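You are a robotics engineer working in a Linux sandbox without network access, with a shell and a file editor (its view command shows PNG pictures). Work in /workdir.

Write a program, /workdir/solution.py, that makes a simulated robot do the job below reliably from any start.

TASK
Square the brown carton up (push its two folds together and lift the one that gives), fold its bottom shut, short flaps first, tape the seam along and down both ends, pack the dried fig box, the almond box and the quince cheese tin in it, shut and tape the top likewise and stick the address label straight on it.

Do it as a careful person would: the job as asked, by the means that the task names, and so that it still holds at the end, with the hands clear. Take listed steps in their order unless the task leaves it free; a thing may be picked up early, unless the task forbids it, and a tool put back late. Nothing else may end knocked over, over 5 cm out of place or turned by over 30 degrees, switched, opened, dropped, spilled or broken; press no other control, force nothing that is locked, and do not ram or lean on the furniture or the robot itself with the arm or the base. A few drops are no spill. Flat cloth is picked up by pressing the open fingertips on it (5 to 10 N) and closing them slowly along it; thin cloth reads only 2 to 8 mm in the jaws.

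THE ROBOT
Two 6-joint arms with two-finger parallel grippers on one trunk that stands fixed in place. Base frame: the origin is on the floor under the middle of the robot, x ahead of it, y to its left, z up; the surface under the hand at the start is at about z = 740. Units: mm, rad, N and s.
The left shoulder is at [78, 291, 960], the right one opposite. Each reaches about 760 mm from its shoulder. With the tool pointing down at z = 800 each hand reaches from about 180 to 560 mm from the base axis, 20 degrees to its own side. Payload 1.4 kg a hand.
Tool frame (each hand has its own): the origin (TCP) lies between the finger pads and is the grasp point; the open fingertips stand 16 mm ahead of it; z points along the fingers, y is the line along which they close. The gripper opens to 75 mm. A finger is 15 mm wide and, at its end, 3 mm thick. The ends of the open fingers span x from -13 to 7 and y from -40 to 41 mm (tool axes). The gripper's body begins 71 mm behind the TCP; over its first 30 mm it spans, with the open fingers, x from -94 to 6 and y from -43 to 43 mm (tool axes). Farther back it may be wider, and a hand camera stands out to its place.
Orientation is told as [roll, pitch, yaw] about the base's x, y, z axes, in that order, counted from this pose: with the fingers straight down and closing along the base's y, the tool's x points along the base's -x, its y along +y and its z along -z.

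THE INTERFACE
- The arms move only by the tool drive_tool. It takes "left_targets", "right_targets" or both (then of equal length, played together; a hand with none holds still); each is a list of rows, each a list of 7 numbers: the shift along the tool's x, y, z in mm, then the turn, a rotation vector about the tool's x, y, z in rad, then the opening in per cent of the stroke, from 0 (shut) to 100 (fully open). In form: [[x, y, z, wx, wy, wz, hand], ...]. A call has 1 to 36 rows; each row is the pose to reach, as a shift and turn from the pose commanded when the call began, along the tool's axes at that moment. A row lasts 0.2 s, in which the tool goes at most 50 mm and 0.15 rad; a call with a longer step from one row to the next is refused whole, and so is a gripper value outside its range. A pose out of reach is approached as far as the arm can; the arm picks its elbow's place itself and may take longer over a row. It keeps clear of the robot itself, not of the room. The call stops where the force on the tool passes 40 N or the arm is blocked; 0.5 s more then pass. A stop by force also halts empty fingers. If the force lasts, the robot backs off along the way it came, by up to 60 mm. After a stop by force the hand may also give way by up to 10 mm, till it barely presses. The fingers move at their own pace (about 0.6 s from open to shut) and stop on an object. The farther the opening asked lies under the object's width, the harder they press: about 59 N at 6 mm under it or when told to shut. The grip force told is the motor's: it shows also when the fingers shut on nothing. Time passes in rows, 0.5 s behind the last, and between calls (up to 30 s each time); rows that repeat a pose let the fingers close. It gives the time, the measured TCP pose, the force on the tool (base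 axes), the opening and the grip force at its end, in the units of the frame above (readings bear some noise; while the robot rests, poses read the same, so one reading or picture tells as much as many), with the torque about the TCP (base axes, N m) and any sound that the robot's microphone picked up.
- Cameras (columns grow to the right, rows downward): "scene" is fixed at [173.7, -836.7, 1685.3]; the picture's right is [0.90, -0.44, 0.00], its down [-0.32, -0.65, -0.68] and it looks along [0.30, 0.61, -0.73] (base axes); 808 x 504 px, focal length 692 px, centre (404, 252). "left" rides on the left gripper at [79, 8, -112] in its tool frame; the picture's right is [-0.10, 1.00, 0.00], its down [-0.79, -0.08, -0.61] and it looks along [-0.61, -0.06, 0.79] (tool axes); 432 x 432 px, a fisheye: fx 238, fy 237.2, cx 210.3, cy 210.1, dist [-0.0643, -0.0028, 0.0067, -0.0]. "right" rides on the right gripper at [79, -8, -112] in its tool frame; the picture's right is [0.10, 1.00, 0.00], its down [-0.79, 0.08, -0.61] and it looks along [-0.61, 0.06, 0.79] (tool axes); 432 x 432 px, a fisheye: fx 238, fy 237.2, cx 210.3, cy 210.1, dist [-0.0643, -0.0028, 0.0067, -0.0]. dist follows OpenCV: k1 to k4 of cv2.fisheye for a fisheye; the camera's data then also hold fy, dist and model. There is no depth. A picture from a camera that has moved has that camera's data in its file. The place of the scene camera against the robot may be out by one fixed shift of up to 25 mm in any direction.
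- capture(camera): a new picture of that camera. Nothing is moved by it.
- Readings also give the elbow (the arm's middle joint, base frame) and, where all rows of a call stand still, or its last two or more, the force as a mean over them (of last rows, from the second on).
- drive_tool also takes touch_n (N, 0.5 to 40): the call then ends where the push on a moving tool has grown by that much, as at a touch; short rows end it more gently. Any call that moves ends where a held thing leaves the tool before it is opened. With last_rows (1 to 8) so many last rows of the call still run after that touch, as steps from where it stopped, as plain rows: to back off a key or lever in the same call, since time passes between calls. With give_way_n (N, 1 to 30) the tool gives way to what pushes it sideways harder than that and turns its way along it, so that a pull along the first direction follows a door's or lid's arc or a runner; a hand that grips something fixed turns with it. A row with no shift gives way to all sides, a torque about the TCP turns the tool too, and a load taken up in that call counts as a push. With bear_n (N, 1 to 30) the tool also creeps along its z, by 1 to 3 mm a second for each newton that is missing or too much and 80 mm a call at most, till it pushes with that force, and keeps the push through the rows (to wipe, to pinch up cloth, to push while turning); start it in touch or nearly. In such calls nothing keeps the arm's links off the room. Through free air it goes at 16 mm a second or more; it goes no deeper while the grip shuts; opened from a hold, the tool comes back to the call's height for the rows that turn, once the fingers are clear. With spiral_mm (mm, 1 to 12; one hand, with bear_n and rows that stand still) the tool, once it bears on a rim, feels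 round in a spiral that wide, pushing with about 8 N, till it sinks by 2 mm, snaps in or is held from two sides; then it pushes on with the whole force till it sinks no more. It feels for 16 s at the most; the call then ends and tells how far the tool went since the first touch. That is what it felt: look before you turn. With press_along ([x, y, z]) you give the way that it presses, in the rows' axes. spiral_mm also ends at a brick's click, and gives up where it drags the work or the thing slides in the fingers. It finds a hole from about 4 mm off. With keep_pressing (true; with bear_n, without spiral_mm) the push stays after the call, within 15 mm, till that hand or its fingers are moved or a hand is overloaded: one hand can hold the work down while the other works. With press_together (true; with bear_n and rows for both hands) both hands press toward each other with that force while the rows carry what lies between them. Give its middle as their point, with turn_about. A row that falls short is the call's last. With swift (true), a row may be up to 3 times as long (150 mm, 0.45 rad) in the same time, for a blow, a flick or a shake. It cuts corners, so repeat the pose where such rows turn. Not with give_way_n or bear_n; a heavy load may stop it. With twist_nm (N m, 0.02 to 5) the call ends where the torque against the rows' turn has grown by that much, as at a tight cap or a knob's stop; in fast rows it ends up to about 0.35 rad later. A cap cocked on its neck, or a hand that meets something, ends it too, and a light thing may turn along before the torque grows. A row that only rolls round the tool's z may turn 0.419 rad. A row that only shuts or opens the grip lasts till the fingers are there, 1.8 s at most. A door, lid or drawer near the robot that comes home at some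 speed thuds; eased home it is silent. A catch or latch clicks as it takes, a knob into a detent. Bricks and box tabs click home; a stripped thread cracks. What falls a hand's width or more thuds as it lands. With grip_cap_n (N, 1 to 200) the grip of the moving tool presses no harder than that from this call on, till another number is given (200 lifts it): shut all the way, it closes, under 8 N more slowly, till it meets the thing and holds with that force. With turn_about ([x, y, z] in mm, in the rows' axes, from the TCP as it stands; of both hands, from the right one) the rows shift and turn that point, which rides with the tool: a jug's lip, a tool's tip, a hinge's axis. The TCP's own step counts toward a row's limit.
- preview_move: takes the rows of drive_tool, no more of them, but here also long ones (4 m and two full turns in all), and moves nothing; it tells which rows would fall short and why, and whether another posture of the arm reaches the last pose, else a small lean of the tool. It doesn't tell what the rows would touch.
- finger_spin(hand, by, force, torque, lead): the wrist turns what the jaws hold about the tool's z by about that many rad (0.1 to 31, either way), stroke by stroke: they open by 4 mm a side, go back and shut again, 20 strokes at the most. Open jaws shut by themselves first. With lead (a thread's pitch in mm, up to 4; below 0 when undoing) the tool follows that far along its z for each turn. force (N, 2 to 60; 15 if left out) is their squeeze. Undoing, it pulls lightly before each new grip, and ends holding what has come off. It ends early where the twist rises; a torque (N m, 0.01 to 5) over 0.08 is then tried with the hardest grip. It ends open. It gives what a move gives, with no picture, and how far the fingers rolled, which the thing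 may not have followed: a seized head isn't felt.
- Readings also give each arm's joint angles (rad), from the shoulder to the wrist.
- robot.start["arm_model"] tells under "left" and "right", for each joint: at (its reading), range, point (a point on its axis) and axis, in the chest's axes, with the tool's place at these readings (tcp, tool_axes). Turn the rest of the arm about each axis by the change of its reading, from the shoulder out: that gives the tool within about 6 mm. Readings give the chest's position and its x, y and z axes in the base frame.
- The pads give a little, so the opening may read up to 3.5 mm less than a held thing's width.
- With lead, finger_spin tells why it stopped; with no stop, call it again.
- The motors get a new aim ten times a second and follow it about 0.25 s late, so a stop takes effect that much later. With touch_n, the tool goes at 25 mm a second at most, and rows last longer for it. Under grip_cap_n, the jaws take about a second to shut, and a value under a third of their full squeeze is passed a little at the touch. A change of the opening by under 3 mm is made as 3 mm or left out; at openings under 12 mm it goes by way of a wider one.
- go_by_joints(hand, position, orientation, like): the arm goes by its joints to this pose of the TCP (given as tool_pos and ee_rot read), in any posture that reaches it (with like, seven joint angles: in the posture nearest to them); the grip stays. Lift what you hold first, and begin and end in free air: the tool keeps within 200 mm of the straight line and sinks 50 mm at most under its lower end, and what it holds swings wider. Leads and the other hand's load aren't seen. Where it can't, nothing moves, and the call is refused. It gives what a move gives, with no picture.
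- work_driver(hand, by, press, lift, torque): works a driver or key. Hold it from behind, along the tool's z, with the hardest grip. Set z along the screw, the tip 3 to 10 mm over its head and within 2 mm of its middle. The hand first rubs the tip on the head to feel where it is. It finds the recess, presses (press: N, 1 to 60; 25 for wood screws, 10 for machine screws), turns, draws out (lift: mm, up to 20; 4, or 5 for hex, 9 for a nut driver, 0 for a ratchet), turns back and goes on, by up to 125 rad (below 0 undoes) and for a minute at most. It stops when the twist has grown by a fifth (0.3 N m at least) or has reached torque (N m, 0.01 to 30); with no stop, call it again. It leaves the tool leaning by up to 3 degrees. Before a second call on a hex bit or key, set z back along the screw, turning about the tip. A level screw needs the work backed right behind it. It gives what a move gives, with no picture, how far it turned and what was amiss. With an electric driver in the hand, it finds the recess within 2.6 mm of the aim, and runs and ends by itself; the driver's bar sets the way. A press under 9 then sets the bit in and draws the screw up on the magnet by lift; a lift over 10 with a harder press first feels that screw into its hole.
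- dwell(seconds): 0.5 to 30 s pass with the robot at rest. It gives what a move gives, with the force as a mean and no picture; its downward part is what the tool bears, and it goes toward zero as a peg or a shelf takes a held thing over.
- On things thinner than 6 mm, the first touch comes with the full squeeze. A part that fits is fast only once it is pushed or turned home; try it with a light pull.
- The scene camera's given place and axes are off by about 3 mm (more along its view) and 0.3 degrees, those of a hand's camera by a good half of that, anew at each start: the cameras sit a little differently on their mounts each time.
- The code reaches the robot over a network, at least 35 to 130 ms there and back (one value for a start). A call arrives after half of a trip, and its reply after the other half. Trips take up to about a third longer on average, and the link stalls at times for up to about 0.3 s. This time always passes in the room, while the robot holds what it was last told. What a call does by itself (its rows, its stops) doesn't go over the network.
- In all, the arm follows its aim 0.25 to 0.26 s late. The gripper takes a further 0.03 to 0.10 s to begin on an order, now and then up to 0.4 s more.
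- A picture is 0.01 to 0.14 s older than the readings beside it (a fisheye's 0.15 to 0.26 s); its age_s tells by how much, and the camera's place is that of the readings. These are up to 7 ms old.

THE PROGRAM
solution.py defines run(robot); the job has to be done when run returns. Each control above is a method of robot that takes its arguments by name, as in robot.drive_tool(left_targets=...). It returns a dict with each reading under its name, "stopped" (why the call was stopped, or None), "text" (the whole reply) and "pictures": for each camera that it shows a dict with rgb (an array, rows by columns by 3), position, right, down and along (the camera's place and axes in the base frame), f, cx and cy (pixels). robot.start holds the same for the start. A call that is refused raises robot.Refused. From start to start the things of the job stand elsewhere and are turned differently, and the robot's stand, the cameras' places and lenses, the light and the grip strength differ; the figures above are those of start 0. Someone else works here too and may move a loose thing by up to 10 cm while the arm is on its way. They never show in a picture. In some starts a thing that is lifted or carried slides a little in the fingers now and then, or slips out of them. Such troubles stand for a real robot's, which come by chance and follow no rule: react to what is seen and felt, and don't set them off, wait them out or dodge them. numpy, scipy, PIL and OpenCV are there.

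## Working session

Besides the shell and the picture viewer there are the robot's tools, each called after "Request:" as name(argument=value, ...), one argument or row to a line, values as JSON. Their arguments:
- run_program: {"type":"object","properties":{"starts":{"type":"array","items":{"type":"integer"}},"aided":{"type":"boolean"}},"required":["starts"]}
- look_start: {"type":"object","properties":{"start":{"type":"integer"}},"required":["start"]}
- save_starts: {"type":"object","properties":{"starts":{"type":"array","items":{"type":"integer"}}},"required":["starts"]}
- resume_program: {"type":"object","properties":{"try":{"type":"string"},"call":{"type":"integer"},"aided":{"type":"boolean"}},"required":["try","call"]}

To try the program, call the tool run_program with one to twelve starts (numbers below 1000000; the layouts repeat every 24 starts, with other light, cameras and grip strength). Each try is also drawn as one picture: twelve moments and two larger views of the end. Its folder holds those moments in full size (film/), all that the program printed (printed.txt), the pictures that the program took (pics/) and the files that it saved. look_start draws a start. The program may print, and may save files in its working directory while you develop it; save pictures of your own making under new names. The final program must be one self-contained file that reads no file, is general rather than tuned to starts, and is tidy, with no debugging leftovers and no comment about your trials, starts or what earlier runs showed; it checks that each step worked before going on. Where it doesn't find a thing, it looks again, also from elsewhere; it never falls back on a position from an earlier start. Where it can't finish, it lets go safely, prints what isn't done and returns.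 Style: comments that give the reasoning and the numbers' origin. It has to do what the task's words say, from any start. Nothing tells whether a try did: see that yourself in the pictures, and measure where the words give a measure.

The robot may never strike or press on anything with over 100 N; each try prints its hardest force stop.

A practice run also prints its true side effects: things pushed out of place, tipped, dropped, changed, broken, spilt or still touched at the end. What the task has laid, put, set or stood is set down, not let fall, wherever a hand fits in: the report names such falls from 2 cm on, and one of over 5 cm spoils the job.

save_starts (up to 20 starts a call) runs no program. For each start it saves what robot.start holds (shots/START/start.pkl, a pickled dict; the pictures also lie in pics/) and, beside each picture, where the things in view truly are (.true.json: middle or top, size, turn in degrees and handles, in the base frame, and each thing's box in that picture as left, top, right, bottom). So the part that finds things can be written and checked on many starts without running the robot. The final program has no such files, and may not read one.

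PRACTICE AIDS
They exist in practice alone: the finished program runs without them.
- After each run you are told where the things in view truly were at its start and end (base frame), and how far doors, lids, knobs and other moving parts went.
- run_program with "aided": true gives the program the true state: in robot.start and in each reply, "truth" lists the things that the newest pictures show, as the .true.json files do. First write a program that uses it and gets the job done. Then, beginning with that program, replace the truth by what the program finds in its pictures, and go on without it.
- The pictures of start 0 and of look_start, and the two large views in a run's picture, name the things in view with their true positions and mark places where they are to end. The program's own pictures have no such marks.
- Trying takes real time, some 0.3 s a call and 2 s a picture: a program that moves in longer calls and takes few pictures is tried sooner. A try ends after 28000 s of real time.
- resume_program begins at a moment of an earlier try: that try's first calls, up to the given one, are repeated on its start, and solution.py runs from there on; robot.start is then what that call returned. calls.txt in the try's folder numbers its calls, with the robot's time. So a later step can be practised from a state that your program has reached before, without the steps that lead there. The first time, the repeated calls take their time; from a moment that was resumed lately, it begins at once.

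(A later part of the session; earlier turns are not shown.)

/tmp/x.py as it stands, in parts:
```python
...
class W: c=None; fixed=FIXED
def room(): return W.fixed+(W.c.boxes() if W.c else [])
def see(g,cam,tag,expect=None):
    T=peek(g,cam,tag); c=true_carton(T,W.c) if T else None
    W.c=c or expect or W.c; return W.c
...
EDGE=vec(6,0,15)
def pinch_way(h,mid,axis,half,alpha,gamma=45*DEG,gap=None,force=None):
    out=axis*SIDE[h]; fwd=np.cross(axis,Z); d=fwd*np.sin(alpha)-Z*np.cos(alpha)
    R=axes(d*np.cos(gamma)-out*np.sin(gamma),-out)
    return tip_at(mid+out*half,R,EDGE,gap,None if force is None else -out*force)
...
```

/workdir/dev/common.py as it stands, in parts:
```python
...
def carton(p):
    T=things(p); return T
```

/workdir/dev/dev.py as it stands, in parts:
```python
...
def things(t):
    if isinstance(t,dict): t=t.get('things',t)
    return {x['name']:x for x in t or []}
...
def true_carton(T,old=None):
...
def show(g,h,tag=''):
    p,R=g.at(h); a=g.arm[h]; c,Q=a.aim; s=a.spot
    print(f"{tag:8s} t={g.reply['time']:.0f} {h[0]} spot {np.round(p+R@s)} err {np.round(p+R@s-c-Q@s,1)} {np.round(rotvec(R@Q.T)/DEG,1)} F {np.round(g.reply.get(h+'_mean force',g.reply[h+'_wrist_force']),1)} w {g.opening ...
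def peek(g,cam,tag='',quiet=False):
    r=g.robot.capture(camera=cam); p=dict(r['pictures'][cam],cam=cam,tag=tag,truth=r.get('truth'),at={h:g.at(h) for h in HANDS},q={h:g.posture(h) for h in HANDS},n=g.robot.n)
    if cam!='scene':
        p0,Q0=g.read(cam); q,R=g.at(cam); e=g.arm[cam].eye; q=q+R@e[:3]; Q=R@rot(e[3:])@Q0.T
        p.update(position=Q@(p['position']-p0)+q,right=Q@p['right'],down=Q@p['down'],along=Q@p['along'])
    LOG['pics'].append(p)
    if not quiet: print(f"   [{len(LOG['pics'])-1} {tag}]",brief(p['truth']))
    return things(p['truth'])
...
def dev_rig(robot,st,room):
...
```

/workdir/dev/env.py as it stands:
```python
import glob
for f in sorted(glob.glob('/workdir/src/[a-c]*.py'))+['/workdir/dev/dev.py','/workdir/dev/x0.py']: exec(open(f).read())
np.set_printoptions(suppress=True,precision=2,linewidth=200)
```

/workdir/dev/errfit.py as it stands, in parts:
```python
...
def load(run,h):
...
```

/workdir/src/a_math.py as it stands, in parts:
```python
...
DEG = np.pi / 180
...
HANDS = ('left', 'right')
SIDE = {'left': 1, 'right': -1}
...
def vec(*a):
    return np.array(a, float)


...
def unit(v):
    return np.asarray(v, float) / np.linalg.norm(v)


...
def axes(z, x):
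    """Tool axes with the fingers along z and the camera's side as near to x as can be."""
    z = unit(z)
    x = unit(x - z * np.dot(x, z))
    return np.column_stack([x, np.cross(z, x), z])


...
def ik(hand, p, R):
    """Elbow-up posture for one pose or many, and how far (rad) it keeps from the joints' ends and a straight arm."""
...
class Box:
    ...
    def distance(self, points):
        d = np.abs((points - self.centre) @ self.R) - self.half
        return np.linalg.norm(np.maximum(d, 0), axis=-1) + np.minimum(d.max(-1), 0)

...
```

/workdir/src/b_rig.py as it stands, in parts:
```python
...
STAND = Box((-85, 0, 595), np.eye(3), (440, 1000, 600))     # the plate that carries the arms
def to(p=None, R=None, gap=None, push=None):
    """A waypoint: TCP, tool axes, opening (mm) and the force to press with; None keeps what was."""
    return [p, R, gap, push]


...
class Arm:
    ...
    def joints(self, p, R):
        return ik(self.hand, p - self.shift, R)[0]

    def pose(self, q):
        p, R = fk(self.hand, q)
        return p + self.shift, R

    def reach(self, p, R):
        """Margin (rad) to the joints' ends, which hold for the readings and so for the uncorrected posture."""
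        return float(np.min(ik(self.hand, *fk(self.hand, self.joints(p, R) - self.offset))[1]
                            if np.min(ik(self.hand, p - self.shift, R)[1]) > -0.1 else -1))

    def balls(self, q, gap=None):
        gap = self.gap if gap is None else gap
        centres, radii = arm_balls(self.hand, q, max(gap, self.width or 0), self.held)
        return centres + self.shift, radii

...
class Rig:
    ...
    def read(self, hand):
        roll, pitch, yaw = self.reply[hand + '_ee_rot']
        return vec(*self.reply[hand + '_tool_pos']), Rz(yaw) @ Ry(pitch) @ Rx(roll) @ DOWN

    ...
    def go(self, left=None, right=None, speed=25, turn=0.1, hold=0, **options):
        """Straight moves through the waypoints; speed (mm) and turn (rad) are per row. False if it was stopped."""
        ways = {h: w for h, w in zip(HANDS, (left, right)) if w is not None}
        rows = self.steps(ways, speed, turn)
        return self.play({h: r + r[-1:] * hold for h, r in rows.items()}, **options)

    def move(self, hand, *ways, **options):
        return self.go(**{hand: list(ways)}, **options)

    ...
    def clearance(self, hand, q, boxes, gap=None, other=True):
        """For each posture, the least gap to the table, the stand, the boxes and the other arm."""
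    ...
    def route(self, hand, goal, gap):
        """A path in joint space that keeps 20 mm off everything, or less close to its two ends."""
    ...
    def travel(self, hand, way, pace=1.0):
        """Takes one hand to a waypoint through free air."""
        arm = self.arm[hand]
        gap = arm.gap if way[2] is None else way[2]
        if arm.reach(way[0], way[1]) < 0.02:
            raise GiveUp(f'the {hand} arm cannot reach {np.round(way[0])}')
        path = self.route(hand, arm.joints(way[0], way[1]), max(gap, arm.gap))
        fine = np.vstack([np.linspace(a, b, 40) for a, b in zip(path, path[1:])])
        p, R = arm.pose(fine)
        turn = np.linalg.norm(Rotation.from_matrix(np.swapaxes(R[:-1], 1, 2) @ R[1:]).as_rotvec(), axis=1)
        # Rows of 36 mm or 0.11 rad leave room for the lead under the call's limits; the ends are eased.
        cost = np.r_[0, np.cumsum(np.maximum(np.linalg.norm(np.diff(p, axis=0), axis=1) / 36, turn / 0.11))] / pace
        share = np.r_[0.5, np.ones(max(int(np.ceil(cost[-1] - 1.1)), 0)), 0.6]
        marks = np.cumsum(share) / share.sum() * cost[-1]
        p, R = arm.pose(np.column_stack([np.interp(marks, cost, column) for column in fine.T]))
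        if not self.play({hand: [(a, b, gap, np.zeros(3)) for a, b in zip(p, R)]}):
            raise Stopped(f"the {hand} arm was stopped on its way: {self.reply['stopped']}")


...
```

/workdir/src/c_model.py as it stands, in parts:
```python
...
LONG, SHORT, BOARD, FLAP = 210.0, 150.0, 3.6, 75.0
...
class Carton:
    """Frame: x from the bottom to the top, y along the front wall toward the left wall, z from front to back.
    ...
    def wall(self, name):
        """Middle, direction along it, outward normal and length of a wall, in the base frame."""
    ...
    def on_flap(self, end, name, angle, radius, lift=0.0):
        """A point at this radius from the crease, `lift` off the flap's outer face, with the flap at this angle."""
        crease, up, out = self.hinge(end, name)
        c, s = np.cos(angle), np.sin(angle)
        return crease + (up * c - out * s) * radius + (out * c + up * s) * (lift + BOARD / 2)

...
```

Request:
resume_program(
  try="018_start6",
  call=15,
  aided=true,
)

```text
start 6: the program ran to its end; ended at 86 s after 22 calls; force stops 0; side effects: parcel back is still touched; picture: runs/019_start6/film.png
truly, at the start (base frame, mm): dried fig box middle [353.0, 113.0, 758.0], turned -84.0 degrees; brown carton inside top [440.0, -55.0, 818.0], turned -90.0 degrees; almond box middle [417.0, 288.0, 757.0], turned -80.0 degrees; quince cheese tin middle [385.0, -385.0, 762.0], turned -90.0 degrees; address label middle [595.0, 200.0, 815.0], turned -90.0 degrees; brown carton back bottom flap middle [396.0, -205.0, 751.0], turned to 0.0 degrees (shut 90.0, open 0.0); brown carton right bottom flap middle [400.0, -235.0, 744.0], turned to -0.0 degrees (shut 90.0, open 0.0); brown carton back wall middle [490.0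, -205.0, 751.0], turned to 178.0 degrees (shut 90.0, open 0.0); brown carton front bottom flap middle [396.0, -55.0, 742.0], turned to 0.0 degrees (shut 90.0, open 0.0); brown carton right wall middle [490.0, -235.0, 744.0], turned to 2.0 degrees (shut 90.0, open 0.0); brown carton left bottom flap middle [400.0, -25.0, 748.0], turned to 0.0 degrees (shut 90.0, open 0.0); brown carton left wall middle [490.0, -25.0, 748.0], turned to 2.0 degrees (shut 90.0, open 0.0); brown carton back top flap middle [584.0, -205.0, 751.0], turned to 0.0 degrees (shut 90.0, open 0.0); brown carton right top flap middle [580.0, -235.0, 744.0], turned to -0.0 degrees (shut 90.0, open 0.0); label feeder middle [621.0, 200.0, 777.0], turned -90.0 degrees; brown carton front top flap middle [584.0, -55.0, 742.0], turned to 0.0 degrees (shut 90.0, open 0.0)
truly, at the end (base frame, mm): dried fig box middle [348.0, 143.0, 758.0], turned -83.0 degrees; brown carton inside top [432.0, -13.0, 818.0], turned -92.0 degrees; almond box middle [417.0, 288.0, 757.0], turned -80.0 degrees; quince cheese tin middle [385.0, -385.0, 762.0], turned -90.0 degrees; address label middle [595.0, 200.0, 815.0], turned -90.0 degrees; brown carton back wall middle [478.0, -117.0, 855.0], turned to 133.2 degrees (shut 90.0, open 0.0); brown carton right wall middle [476.0, -172.0, 797.0], turned to 46.8 degrees (shut 90.0, open 0.0); brown carton back bottom flap middle [384.0, -114.0, 854.0], turned to 1.4 degrees (shut 90.0, open 0.0); brown carton right bottom flap middle [387.0, -169.0, 797.0], turned to 1.1 degrees (shut 90.0, open 0.0); brown carton left wall middle [483.0, 41.0, 800.0], turned to 46.8 degrees (shut 90.0, open 0.0); brown carton left bottom flap middle [393.0, 43.0, 799.0], turned to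 1.7 degrees (shut 90.0, open 0.0); brown carton back top flap middle [572.0, -120.0, 855.0], turned to 0.0 degrees (shut 90.0, open 0.0); brown carton right top flap middle [566.0, -175.0, 797.0], turned to -0.0 degrees (shut 90.0, open 0.0); brown carton left top flap middle [573.0, 38.0, 800.0], turned to 0.0 degrees (shut 90.0, open 0.0); brown carton front bottom flap middle [388.0, -11.0, 742.0], turned to 0.2 degrees (shut 90.0, open 0.0); label feeder middle [621.0, 200.0, 777.0], turned -90.0 degrees
truly, parts that move: brown carton back bottom flap turns from 90 (shut) to 0 (open) degrees: 0 at the start, -1.1 to 3.4 on the way, 1.4 at the end; brown carton right bottom flap turns from 90 (shut) to 0 (open) degrees: -0 at the start, -0 to 7.3 on the way, 1.1 at the end; brown carton back wall turns from 90 (shut) to 0 (open) degrees: 178 at the start, 45 to 178 on the way, 133.2 at the end; brown carton front bottom flap turns from 90 (shut) to 0 (open) degrees: 0 at the start, -2.7 to 0.7 on the way, 0.2 at the end; brown carton right wall turns from 90 (shut) to 0 (open) degrees: 2 at the start, 2 to 135 on the way, 46.8 at the end; brown carton left bottom flap turns from 90 (shut) to 0 (open) degrees: 0 at the start, 0 to 2.3 on the way, 1.7 at the end; brown carton left wall turns from 90 (shut) to 0 (open) degrees: 2 at the start, 2 to 135 on the way, 46.8 at the end; brown carton back top flap turns from 90 (shut) to 0 (open) degrees: 0 at the start, 0 to 0 on the way, 0 at the end
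```

```bash
cd /workdir && dev/L
```

```text
   [0 touch] bB=2 fB=-0 lB=1 rB=2 bT=0 fT=1 lT=0 rT=-0 rw=84 c=[495 -57 819] x[ 1.    0.01 -0.  ] y[-0.01  1.   -0.  ]
pinch    t=68 l spot [493.  45. 820.] err [ 1.4 -1.5  1.6] [-0.2 -0.7  0. ] F [-1.8 10.4  2.9] w 49.6
         t=68 r spot [ 492. -171.  816.] err [-0.8 -0.1 -2.6] [-0.2  0.4 -0.3] F [  1.3 -10.2  -0.7] w 50.0
   [1 pinch] bB=2 fB=0 lB=1 rB=1 bT=0 fT=1 lT=0 rT=-0 rw=89 c=[496 -62 819] x[ 1.    0.02 -0.  ] y[-0.02  1.    0.  ]
== mark pinch call 23 t=68
lift     t=70 l spot [490.  46. 838.] err [-2.4 -0.5 -5.6] [ 0.1  0.6 -0. ] F [ 2.1  9.3 -3.9] w 49.7
         t=70 r spot [ 493. -170.  841.] err [ 0.3  1.1 -2.5] [-0.1  0.5 -0.2] F [ 2.6 -9.2 -3. ] w 50.0
   [2 lift] bB=2 fB=0 lB=1 rB=1 bT=0 fT=1 lT=0 rT=-0 rw=89 c=[491 -61 819] x[ 1.    0.03 -0.  ] y[-0.03  1.    0.  ]
up       t=73 l spot [472.  55. 882.] err [-2.5 -1.5 -3.4] [ 0.5 -0.2 -0.8] F [-2.2 10.2 -3.1] w 49.7
         t=73 r spot [ 474. -158.  885.] err [-1.2  2.5 -0.4] [-0.1 -0.9  0.9] F [ -0.2 -10.1  -2.1] w 50.0
   [3 turned] bB=2 fB=0 lB=1 rB=1 bT=0 lT=0 rT=-0 rw=90 c=[490 -50 818] x[ 1.    0.01 -0.  ] y[-0.01  1.    0.  ]
up       t=76 l spot [448.  44. 923.] err [ -9.6 -24.2  18.2] [-5.1 -1.6 -3.8] F [-4.4  0.  -0.6] w 49.7
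         t=76 r spot [ 447. -122.  915.] err [-10.8  27.8  11.1] [3.9 0.4 3.1] F [-5.2  0.4  0.8] w 50.0
   [4 turned] bB=2 fB=0 lB=2 rB=1 bT=0 fT=1 lT=0 rT=-0 rw=85 c=[486 -34 819] x[ 1.   -0.05  0.  ] y[0.05 1.   0.  ]
up       t=80 l spot [441.  54. 912.] err [  0.6 -25.   29.8] [-7.3 -1.8 -0.9] F [-5.5  0.9  3. ] w 49.6
         t=80 r spot [ 447. -111.  921.] err [ 7.1 27.4 38.9] [ 7.4 -2.9 -0.5] F [-3.2 -1.7  6.4] w 49.9
   [5 turned] bB=2 fB=0 lB=2 rB=1 bT=0 fT=1 lT=0 rT=-0 rw=84 c=[486 -34 819] x[ 1.   -0.05 -0.  ] y[ 0.05  1.   -0.  ]
   [6 down] bB=2 fB=0 lB=2 rB=1 bT=0 fT=1 lT=0 rT=-0 rw=84 c=[486 -34 819] x[ 1.   -0.05 -0.  ] y[ 0.05  1.   -0.  ]
   [7 stands] bB=1 fB=0 lB=2 rB=1 bT=0 lT=0 rT=-0 rw=47 c=[481 -14 819] x[ 1.   -0.03 -0.  ] y[ 0.03  1.   -0.  ]
   [8 ] bB=1 fB=0 lB=2 rB=1 bT=0 fT=1 lT=0 rT=-0 bw=133 lw=47 c=[481 -14 819] x[ 1.   -0.03  0.  ] y[0.03 1.   0.  ]
== mark stands call 37 t=85
```

```bash
cd /workdir && cat > dev/x3.py <<'E'
def exp(robot,st):
    g=dev_rig(robot,st,room); W.c=Carton(0,0); W.c.__dict__.update(st['extra'])
    for gam,gap,F in ((72,50,10),(72,0,10)):
        c=W.c; mid=(c.wall('left')[0]+c.wall('right')[0])/2+Z*10; axis=c.R[:,1]; half=LONG/2+BOARD; a0=45*DEG
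        both=lambda *a,**k:{h:[pinch_way(h,*a,gamma=gam*DEG,**k)] for h in HANDS}
        for h in HANDS:
            g.arm[h].spot=EDGE; g.travel(h,both(mid+Z*15,axis,half+25,a0,gap=gap)[h][0])
        g.go(**both(mid,axis,half+12,a0),speed=12); g.go(**both(mid,axis,half,a0),speed=3); g.go(**both(mid,axis,half,a0,force=F),hold=1)
        show(g,'left','pinch'); show(g,'right')
        g.go(**both(mid+Z*25,axis,half,a0,force=F),speed=5,hold=3);  show(g,'left','lift'); show(g,'right'); peek(g,'left','lift')
        g.go(**both(mid,axis,half,a0,force=F),speed=5,hold=3); show(g,'left','down'); show(g,'right')
        g.go(**both(mid,axis,half,a0,force=0)); g.go(**both(mid,axis,half+25,a0),speed=6); see(g,'left','free')
    c=W.c; al=55*DEG
    def flap(h,r,up=0,gap=None):
        R=c.R@axes(vec(np.sin(al),0,-np.cos(al)),-X); return to(c.on_flap('bottom',h,0,r,-BOARD/2)+Z*up,R,gap)
    for h in HANDS: g.arm[h].spot=np.zeros(3); g.travel(h,flap(h,115,0,30))
    g.go(**{h:[flap(h,62)] for h in HANDS},speed=8,hold=1); g.go(**{h:[to(gap=0)] for h in HANDS},hold=4); show(g,'left','grip'); show(g,'right'); peek(g,'left','grip')
    for up in (30,60,30):
        g.go(**{h:[flap(h,62,up)] for h in HANDS},speed=6,hold=3); show(g,'left',f'up{up}'); show(g,'right'); peek(g,'left','up')
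    g.move('left',to(gap=60),hold=4); show(g,'right','one'); peek(g,'left','one')
E
dev/B dev/x3.py 018 squared
```

```text
   !! t=0 apart 21 reach {'l': 0.17} obst {'l': -1}
   !! t=12 apart 253 reach {'r': 0.02} obst {'r': 22}
   !! t=15 apart 241 reach {'l': 0.23, 'r': 0.03} obst {'l': -13, 'r': 16}
   !! t=16 apart 217 reach {'l': 0.2, 'r': 0.03} obst {'l': -13, 'r': 18}
   !! t=18 apart 217 reach {'l': 0.2, 'r': 0.04} obst {'l': -13, 'r': 26}
   !! t=20 apart 217 reach {'l': 0.2, 'r': 0.04} obst {'l': -12, 'r': 31}
   !! t=22 apart 217 reach {'l': 0.2, 'r': 0.04} obst {'l': -13, 'r': 26}
   !! t=24 apart 217 reach {'l': 0.2, 'r': 0.04} obst {'l': -13, 'r': 26}
   !! t=26 apart 227 reach {'l': 0.21, 'r': 0.02} obst {'l': -13, 'r': 7}
   !! t=27 apart 268 reach {'l': 0.22} obst {'l': -4}
   !! t=28 apart 267 reach {'r': 0.02} obst {'r': 14}
   !! t=29 apart 241 reach {'l': 0.23, 'r': 0.03} obst {'l': -5, 'r': 16}
   !! t=30 apart 217 reach {'l': 0.2, 'r': 0.03} obst {'l': -5, 'r': 18}
   !! t=32 apart 217 reach {'l': 0.2, 'r': 0.04} obst {'l': -5, 'r': 26}
   !! t=33 apart 217 reach {'l': 0.2, 'r': 0.04} obst {'l': -5, 'r': 31}
   !! t=36 apart 217 reach {'l': 0.2, 'r': 0.04} obst {'l': -5, 'r': 26}
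   !! t=38 apart 217 reach {'l': 0.2, 'r': 0.04} obst {'l': -5, 'r': 26}
   !! t=39 apart 227 reach {'l': 0.21, 'r': 0.02} obst {'l': -5, 'r': 7}
   !! t=41 apart 104 reach {'l': 0.28} obst {'l': -5}
TOO LONG ROW left 38.156497438583415 0.1516602976350872
Traceback (most recent call last):
  File "/workdir/dev/fake.py", line 34, in <module>
    spy=ns['Spy'](Fake()); ns['exp'](spy,pickle.loads(ns['ST']) if ns['ST'] else None)
                           ~~~~~~~~~^^^^^^^^^^^^^^^^^^^^^^^^^^^^^^^^^^^^^^^^^^^^^^^^^^
  File "<string>", line 686, in exp
  File "<string>", line 463, in travel
  File "<string>", line 442, in route
GiveUp: the right arm finds no free wayresume 018_start6 call 15
```

```bash
cd /workdir && cat > /tmp/s2.py <<'E'
exec(open('dev/env.py').read())
for h in HANDS:
  for (x,y,z) in ((375,107*SIDE[h]-55,819),(323,107*SIDE[h]-55,819),(420,107*SIDE[h],819),(440,107*SIDE[h],985),(380,107*SIDE[h],985),(500,107*SIDE[h],985)):
    ok=[al for al in range(-40,120,5) if ik(h,vec(x,y,z),axes(vec(np.sin(al*DEG),0,-np.cos(al*DEG)),-X*np.cos(al*DEG)-Z*np.sin(al*DEG)))[1]>.1]
    print(h,(x,y,z),ok[:1],ok[-1:])
E
python3 /tmp/s2.py
```

```text
left (375, 52, 819) [-15] [80]
left (323, 52, 819) [-25] [80]
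left (420, 107, 819) [-15] [75]
left (440, 107, 985) [10] [95]
left (380, 107, 985) [5] [95]
left (500, 107, 985) [20] [95]
right (375, -162, 819) [-25] [70]
right (323, -162, 819) [-35] [60]
right (420, -107, 819) [-15] [75]
right (440, -107, 985) [10] [95]
right (380, -107, 985) [5] [95]
right (500, -107, 985) [20] [95]
```

```bash
cd /workdir && sed -i 's/((72,50,10),(72,0,10))/((65,50,10),(65,0,10))/; s/\/2+Z\*10; axis/\/2+Z*30-X*25; axis/; s/a0=45\*DEG/a0=55*DEG/; s/al=55\*DEG/al=50*DEG/' dev/x3.py && sed -i 's/turn \/ 0.11/turn \/ 0.10/; s/Rows of 36 mm or 0.11 rad/Rows of 36 mm or 0.1 rad/' src/b_rig.py && dev/B dev/x3.py 018 squared
```

```text
   !! t=13 apart 244 reach {'r': 0.09} obst {'r': 57}
   !! t=16 apart 241 reach {'l': 0.3, 'r': 0.1} obst {'l': 35, 'r': 50}
   !! t=26 apart 227 reach {'l': 0.29, 'r': 0.09} obst {'l': 35, 'r': 43}
   !! t=29 apart 267 reach {'r': 0.09} obst {'r': 49}
   !! t=30 apart 241 reach {'l': 0.3, 'r': 0.1} obst {'l': 37, 'r': 50}
   !! t=40 apart 227 reach {'l': 0.29, 'r': 0.09} obst {'l': 37, 'r': 43}resume 018_start6 call 15
```

Request:
resume_program(
  try="018_start6",
  call=15,
  aided=true,
)

```text
start 6: the program ran to its end; ended at 104 s after 24 calls; force stops 0; side effects: none; picture: runs/020_start6/film.png
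truly, at the start (base frame, mm): dried fig box middle [353.0, 113.0, 758.0], turned -84.0 degrees; brown carton inside top [440.0, -55.0, 818.0], turned -90.0 degrees; almond box middle [417.0, 288.0, 757.0], turned -80.0 degrees; quince cheese tin middle [385.0, -385.0, 762.0], turned -90.0 degrees; address label middle [595.0, 200.0, 815.0], turned -90.0 degrees; brown carton back bottom flap middle [396.0, -205.0, 751.0], turned to 0.0 degrees (shut 90.0, open 0.0); brown carton right bottom flap middle [400.0, -235.0, 744.0], turned to -0.0 degrees (shut 90.0, open 0.0); brown carton back wall middle [490.0, -205.0, 751.0], turned to 178.0 degrees (shut 90.0, open 0.0); brown carton front bottom flap middle [396.0, -55.0, 742.0], turned to 0.0 degrees (shut 90.0, open 0.0); brown carton right wall middle [490.0, -235.0, 744.0], turned to 2.0 degrees (shut 90.0, open 0.0); brown carton left bottom flap middle [400.0, -25.0, 748.0], turned to 0.0 degrees (shut 90.0, open 0.0); brown carton left wall middle [490.0, -25.0, 748.0], turned to 2.0 degrees (shut 90.0, open 0.0); brown carton back top flap middle [584.0, -205.0, 751.0], turned to 0.0 degrees (shut 90.0, open 0.0); brown carton right top flap middle [580.0, -235.0, 744.0], turned to -0.0 degrees (shut 90.0, open 0.0); label feeder middle [621.0, 200.0, 777.0], turned -90.0 degrees; brown carton front top flap middle [584.0, -55.0, 742.0], turned to 0.0 degrees (shut 90.0, open 0.0)
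truly, at the end (base frame, mm): dried fig box middle [352.0, 127.0, 758.0], turned -82.0 degrees; almond box middle [417.0, 288.0, 757.0], turned -80.0 degrees; quince cheese tin middle [385.0, -385.0, 762.0], turned -90.0 degrees; address label middle [595.0, 200.0, 815.0], turned -90.0 degrees; brown carton right wall middle [504.0, -160.0, 813.0], turned to 69.3 degrees (shut 90.0, open 0.0); brown carton right bottom flap middle [414.0, -164.0, 813.0], turned to 1.4 degrees (shut 90.0, open 0.0); brown carton back bottom flap middle [406.0, -85.0, 885.0], turned to 1.5 degrees (shut 90.0, open 0.0); brown carton left bottom flap middle [403.0, 47.0, 814.0], turned to 1.4 degrees (shut 90.0, open 0.0); brown carton right top flap middle [594.0, -156.0, 813.0], turned to -0.0 degrees (shut 90.0, open 0.0); brown carton front bottom flap middle [403.0, -32.0, 742.0], turned to 0.1 degrees (shut 90.0, open 0.0); brown carton back wall middle [500.0, -80.0, 886.0], turned to 110.7 degrees (shut 90.0, open 0.0); brown carton back top flap middle [593.0, -75.0, 886.0], turned to 0.0 degrees (shut 90.0, open 0.0); brown carton left wall middle [493.0, 53.0, 815.0], turned to 69.3 degrees (shut 90.0, open 0.0); red tape gun middle [514.0, -466.0, 769.0], turned 10.0 degrees; brown carton left top flap middle [583.0, 57.0, 815.0], turned to 0.0 degrees (shut 90.0, open 0.0); label feeder middle [621.0, 200.0, 777.0], turned -90.0 degrees
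truly, parts that move: brown carton back bottom flap turns from 90 (shut) to 0 (open) degrees: 0 at the start, 0 to 1.6 on the way, 1.5 at the end; brown carton right bottom flap turns from 90 (shut) to 0 (open) degrees: -0 at the start, -0 to 1.5 on the way, 1.4 at the end; brown carton back wall turns from 90 (shut) to 0 (open) degrees: 178 at the start, 91.1 to 178 on the way, 110.7 at the end; brown carton front bottom flap turns from 90 (shut) to 0 (open) degrees: 0 at the start, -0.1 to 0.1 on the way, 0.1 at the end; brown carton right wall turns from 90 (shut) to 0 (open) degrees: 2 at the start, 2 to 88.9 on the way, 69.3 at the end; brown carton left bottom flap turns from 90 (shut) to 0 (open) degrees: 0 at the start, 0 to 1.4 on the way, 1.4 at the end; brown carton left wall turns from 90 (shut) to 0 (open) degrees: 2 at the start, 2 to 88.9 on the way, 69.3 at the end; brown carton back top flap turns from 90 (shut) to 0 (open) degrees: 0 at the start, 0 to 0 on the way, 0 at the end
```

```bash
cd /workdir && dev/L 170
```

```text
pinch    t=70 l spot [467.  46. 850.] err [-0.  -0.1  1.4] [-0.4 -0.3 -0.2] F [-2.2 12.4  2.6] w 49.7
         t=70 r spot [ 468. -172.  849.] err [-0.  -0.5  1.2] [ 0.4  0.3 -0.1] F [ 0.1 -9.5 -0.2] w 50.3
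lift     t=72 l spot [463.  47. 867.] err [-3.5  0.6 -6.3] [ 0.   0.8 -0.2] F [ 3.2 10.  -5.2] w 49.7
         t=72 r spot [ 468. -171.  869.] err [-0.5  0.5 -3.7] [ 0.2  0.9 -0.3] F [  3.5 -10.3  -3.8] w 50.2
   [0 lift] bB=2 fB=0 lB=1 rB=2 bT=0 lT=0 rT=-0 rw=87 c=[491 -57 836] x[ 1.    0.03 -0.01] y[-0.03  1.   -0.02]
down     t=74 l spot [465.  46. 850.] err [-1.6  0.2  1. ] [ 0.1  0.4 -0. ] F [-4.  12.   4.1] w 49.7
         t=74 r spot [ 470. -171.  849.] err [2.2 0.1 1.2] [-0.2  0.2 -0.2] F [-2.5 -9.3  2.7] w 50.2
   [1 free] bB=2 fB=0 lB=1 rB=1 bT=0 lT=0 rT=-0 rw=85 c=[497 -60 819] x[1.   0.04 0.  ] y[-0.04  1.    0.  ]
pinch    t=85 l spot [469.  42. 848.] err [ 0.9 -0.6 -0.6] [-0.2 -0.1  0.3] F [-1.8 10.   1.9] w 0.0
         t=85 r spot [ 473. -174.  847.] err [-2.5  0.5 -1.8] [0.1 0.8 0. ] F [  0.6 -10.6  -2.2] w 0.0
lift     t=87 l spot [468.  42. 868.] err [-0.1 -0.3 -5.7] [0.  0.9 0.3] F [ 3.4  8.9 -4.5] w 0.0
         t=87 r spot [ 474. -174.  868.] err [-2.1  1.1 -4.9] [ 0.2  1.1 -0.1] F [ 3.7 -9.6 -3.5] w 0.0
   [2 lift] bB=2 fB=0 lB=1 rB=1 bT=0 lT=0 rT=-0 rw=71 c=[492 -31 839] x[ 0.99  0.04 -0.15] y[-0.04  1.   -0.03]
down     t=90 l spot [470.  41. 850.] err [ 1.7 -1.1  1.2] [0.1 0.3 0.3] F [-2.3 10.8  2.7] w 0.0
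         t=90 r spot [ 476. -174.  846.] err [-0.1  1.1 -1.8] [-0.3  0.5 -0. ] F [-2.6 -8.8  1.1] w 0.0
   [3 free] bB=2 fB=0 lB=1 rB=1 bT=0 lT=0 rT=-0 rw=69 c=[497 -27 819] x[ 1.    0.05 -0.  ] y[-0.05  1.    0.  ]
Traceback (most recent call last):
  File "solution.py", line 615, in run
    try: exp(spy,pickle.loads(ST) if ST else None)
         ~~~^^^^^^^^^^^^^^^^^^^^^^^^^^^^^^^^^^^^^^
  File "solution.py", line 686, in exp
    for h in HANDS: g.arm[h].spot=np.zeros(3); g.travel(h,flap(h,115,0,30))
                                               ~~~~~~~~^^^^^^^^^^^^^^^^^^^^
  File "solution.py", line 463, in travel
    path = self.route(hand, arm.joints(way[0], way[1]), max(gap, arm.gap))
  File "solution.py", line 442, in route
    raise GiveUp(f'the {hand} arm finds no free way')
<run_path>.GiveUp: the right arm finds no free way
```

```bash
cd /workdir
cat > /tmp/s3.py <<'E'
exec(open('dev/env.py').read())
import time
d=pickle.load(open('runs/020_start6/log.pkl','rb'))
W.c=true_carton(things(d['pics'][3]['truth']))
class R0: start=d['log'][-1]['r']
g=dev_rig(R0,None,room); g.arm['left'].gap=30; g.arm['right'].gap=0
c=W.c; al=50*DEG
R=c.R@axes(vec(np.sin(al),0,-np.cos(al)),-X); p=c.on_flap('bottom','right',0,115,-BOARD/2)
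a=g.arm['right']; q0=a.joints(*a.aim); q1=a.joints(p,R); print(q0,q1,a.reach(*a.aim),a.reach(p,R))
for q in np.linspace(q0,q1,12): print(q,a.reach(*a.pose(q)),g.clearance('right',q,room(),30),g.clearance('right',q,room(),30,False))
E
python3 /tmp/s3.py
```

```text
[-0.21  0.91  1.77 -0.01  0.28  1.04] [ 0.58  0.14  2.73 -0.54  1.97  0.36] 0.08059468321644592 0.31971318527442527
[-0.21  0.91  1.77 -0.01  0.28  1.04] 0.08059468321644592 19.26142367160009 19.26142367160009
[-0.13  0.84  1.86 -0.06  0.43  0.98] 0.23406876451165926 -3.1943929571317518 -3.1943929571317518
[-0.06  0.77  1.95 -0.1   0.59  0.92] 0.3875428458068726 -5.045367866034406 -5.045367866034406
[ 0.01  0.7   2.03 -0.15  0.74  0.86] 0.5410169271020863 -10.455320000127918 -10.455320000127918
[ 0.08  0.63  2.12 -0.2   0.89  0.79] 0.6944910083972997 -13.571463328424809 -13.571463328424809
[ 0.15  0.56  2.21 -0.25  1.05  0.73] 0.8443067666314978 -13.971504711546157 -13.971504711546157
[ 0.22  0.49  2.3  -0.3   1.2   0.67] 0.7568745030719857 -23.793811368091735 -23.793811368091735
[ 0.29  0.42  2.38 -0.34  1.35  0.61] 0.669442239512474 -27.941758663561664 -27.941758663561664
[ 0.37  0.35  2.47 -0.39  1.51  0.55] 0.5820099759529613 -9.82495137606832 -9.82495137606832
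[ 0.44  0.28  2.56 -0.44  1.66  0.48] 0.4945777123934496 -9.770218821799109 -9.770218821799109
[ 0.51  0.21  2.65 -0.49  1.81  0.42] 0.4071454488339379 -8.290684385776714 -8.290684385776714
[ 0.58  0.14  2.73 -0.54  1.97  0.36] 0.3197131852744257 16.55555660769745 16.55555660769745
```

```bash
cd /workdir && cat >> /tmp/s3.py <<'E'
rng=np.random.default_rng(0)
for name,e in (('start',q0),('goal',q1)):
    ce=float(g.clearance('right',e,room(),30)); n=0;why=[0,0,0]
    for k in range(200):
        b=e+unit(rng.normal(size=6))*.3; q=np.linspace(e,b,12); p,R=a.pose(q)
        need=np.minimum(20,ce-1+25*np.abs(q-e).max(1))
        why[0]+=np.abs(a.joints(p,R)-q).max()>=1e-3; why[1]+=a.reach(p,R)<=.02; why[2]+=not (g.clearance('right',q,room(),30)>=need).all()
    print(name,why)
    cs,r=a.balls(e,30)
    print([ (i,round(float((b.distance(cs)-r).min())),int((b.distance(cs)-r).argmin())) for i,b in enumerate(room())], (cs[:,2]-r-740).min(), (STAND.distance(cs)-r)[:-13].min())
t=time.time()
try: print(len(g.route('right',q1,30)))
except GiveUp as e: print(e)
print(time.time()-t)
E
python3 /tmp/s3.py | tail -6
```

```text
start [np.int64(1), 79, 167]
[(0, 288, 25), (1, 454, 25), (2, 62, 59), (3, 353, 2), (4, 40, 60), (5, 272, 20), (6, 111, 23), (7, 115, 25), (8, 140, 23), (9, 227, 2), (10, 231, 2), (11, 238, 2), (12, 27, 2), (13, 47, 2), (14, 73, 0), (15, 19, 2), (16, 33, 25), (17, 65, 0)] 45.21593069269318 220.15519742204003
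goal [np.int64(0), 0, 185]
[(0, 208, 15), (1, 394, 14), (2, 170, 32), (3, 354, 13), (4, 232, 45), (5, 458, 39), (6, 115, 0), (7, 64, 2), (8, 216, 0), (9, 181, 20), (10, 152, 20), (11, 252, 16), (12, 88, 16), (13, 17, 16), (14, 199, 16), (15, 92, 39), (16, 22, 39), (17, 196, 39)] 59.317043089036815 33.4928163120145
9
1.3240516185760498
```

```bash
cd /workdir && cat > /tmp/s2.py <<'E'
exec(open('dev/env.py').read())
for gam in (65,72):
  for z in (819,883):
    for x in (340,380,420,460,500):
      out=[]
      for y in (0,-60):
        ok=[al for al in range(-80,130,2) if min(ik(h,*pinch_way(h,vec(x,y,z),Y,108.6,al*DEG,gam*DEG)[:2])[1] for h in HANDS)>.15]
        out.append((ok[:1],ok[-1:]))
      print(gam,z,x,out)
E
python3 /tmp/s2.py
```

```text
65 819 340 [([-64], [56]), ([40], [44])]
65 819 380 [([-56], [62]), ([32], [48])]
65 819 420 [([-48], [68]), ([26], [52])]
65 819 460 [([-40], [76]), ([16], [58])]
65 819 500 [([-32], [82]), ([4], [66])]
65 883 340 [([-56], [66]), ([40], [44])]
65 883 380 [([-48], [72]), ([32], [48])]
65 883 420 [([-42], [76]), ([26], [52])]
65 883 460 [([-34], [82]), ([16], [58])]
65 883 500 [([-28], [88]), ([4], [66])]
72 819 340 [([30], [58]), ([], [])]
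72 819 380 [([34], [64]), ([], [])]
72 819 420 [([40], [72]), ([], [])]
72 819 460 [([44], [78]), ([], [])]
72 819 500 [([50], [86]), ([], [])]
72 883 340 [([30], [68]), ([], [])]
72 883 380 [([34], [74]), ([], [])]
72 883 420 [([40], [80]), ([], [])]
72 883 460 [([44], [86]), ([], [])]
72 883 500 [([50], [92]), ([], [])]
```

```bash
cd /workdir && cat dev/lay.py | head -50; python3 dev/lay.py | cut -c1-200 | tail -30; ls -t v | head -3
```

```text
import json,glob,pickle,numpy as np,cv2,sys
exec(open('/workdir/dev/base.py').read())
def truth(s):
    T={}
    for f in sorted(glob.glob(f'/workdir/shots/{s}/pics/*.true.json')):
        d=json.load(open(f))
        for t in (d['things'] if isinstance(d,dict) and 'things' in d else d): T[t['name']]=t
    return T
def carton_pose(T):
    bw=T['brown carton back wall']; u=np.cross(Z,-vec(*bw['axis'])); c=vec(*bw['pivot'])+u*180
    return c[:2],np.arctan2(u[1],u[0])-np.pi/2
if __name__=='__main__':
    ims=[]
    for s in range(24):
        T=truth(s); st=pickle.load(open(f'/workdir/shots/{s}/start.pkl','rb'))
        k=3.3; im=ortho(st['pictures']['scene'],100,900,-700,600,740,k).copy()
        px=lambda p:(int((600-p[1])/k),int((900-p[0])/k))
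        def box(c,a,l,w,col):
            A=Rz(a)[:2,:2]; cv2.polylines(im,[np.array([px(np.array(c[:2])+A@vec(i*l/2,j*w/2)) for i,j in((1,1),(1,-1),(-1,-1),(-1,1))])],True,col,1)
        c,a=carton_pose(T); box(c,a,262,360,(0,255,255))
        out=f'{s:2d} c {c.round()} {a/D:.0f}'
        for n in('dried fig box','almond box','quince cheese tin','label feeder','red tape gun'):
            if n in T:
                t=T[n]; box(t['centre'],t['yaw']*D,*t['size'][:2],(255,255,0)); out+=f" {n[:3]} {(Rz(-a)[:2,:2]@(np.array(t['centre'][:2])-c)).round()}"
        print(out)
        for y in(300,-300): cv2.circle(im,px((60,y)),int(490/k),(255,0,0),1)
        cv2.putText(im,str(s),(3,15),0,.6,(255,255,255),2); ims.append(im)
    from PIL import Image
    Image.fromarray(np.vstack([np.hstack(ims[i:i+4]) for i in range(0,24,4)])).save('/workdir/v/s.png')
 0 c [490. -80.] 0 dri [-124.  259.] alm [-55. 420.] qui [-105. -255.]
 1 c [402. -82.] 10 dri [-54. 354.] alm [ 84. 265.] qui [-188. -197.] lab [215. 321.] red [  -3. -276.]
 2 c [475. -73.] 61 dri [189. 227.] alm [282. 167.] qui [-179.  -28.] lab [342.  71.]
 3 c [ 460. -153.] -18 dri [-150.  205.] alm [-211.  321.] qui [ -55. -225.] lab [-77. 391.] red [ 161. -320.]
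 4 c [373. -78.] -14 dri [-18. 315.] alm [-114.  412.] qui [ -16. -242.]
 5 c [ 532. -125.] 31 dri [ 85. 343.] alm [200. 422.] qui [-162.  -28.]
 6 c [ 490. -130.] 0 dri [-137.  243.] alm [-73. 418.] qui [-105. -255.] lab [131. 330.]
 7 c [418. -52.] -6 dri [-94. 295.] alm [-137.  432.] qui [ -57. -205.] lab [113. 356.]
 8 c [490. -30.] 0 dri [-24. 435.] alm [-104.  262.] qui [-105. -255.]
 9 c [ 459. -101.] -1 dri [-15. 246.] alm [125. 248.] qui [-107. -202.]
10 c [ 363. -175.] 6 dri [154. 323.] alm [ 67. 452.] qui [ -34. -216.]
11 c [456. -70.] 7 dri [ 11. 295.] alm [-37. 409.] qui [-168. -192.] lab [208. 315.]
12 c [ 440. -130.] 0 dri [-20. 237.] alm [-140.  329.] qui [-105. -255.] lab [131. 330.]
13 c [447. -98.] -94 dri [-291.  -11.] alm [-455. -105.] qui [ 219. -111.]
14 c [465. -73.] 9 dri [ 83. 257.] alm [180. 374.] qui [ -85. -258.]
15 c [490. -80.] 0 dri [-106.  255.] alm [-62. 427.] qui [-105. -255.]
16 c [434. -54.] -21 dri [-129.  253.] alm [-281.  313.] qui [ -55. -270.] lab [-46. 361.]
17 c [ 490. -106.] -19 dri [-161.  236.] alm [-257.  264.] qui [ -74. -260.] red [  66. -354.]
18 c [471. -18.] 16 dri [ 18. 298.] alm [-31. 418.] qui [-221. -180.]
19 c [470. -50.] -18 dri [-128.  234.] alm [-222.  418.] qui [ -17. -206.]
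20 c [415.   8.] -12 dri [-128.  288.] alm [ 31. 298.] qui [ -38. -333.] lab [164. 264.]
21 c [506. -55.] 31 dri [ 76. 317.] alm [247. 430.] qui [-222. -122.] lab [301. 203.]
22 c [511. -52.] 30 dri [ 87. 263.] alm [101. 396.] qui [-234. -140.] lab [284. 207.]
23 c [461. -62.] 20 dri [  2. 337.] alm [ 97. 401.] qui [-185. -147.] lab [256. 339.]
s.png
o.png
rest.png
```

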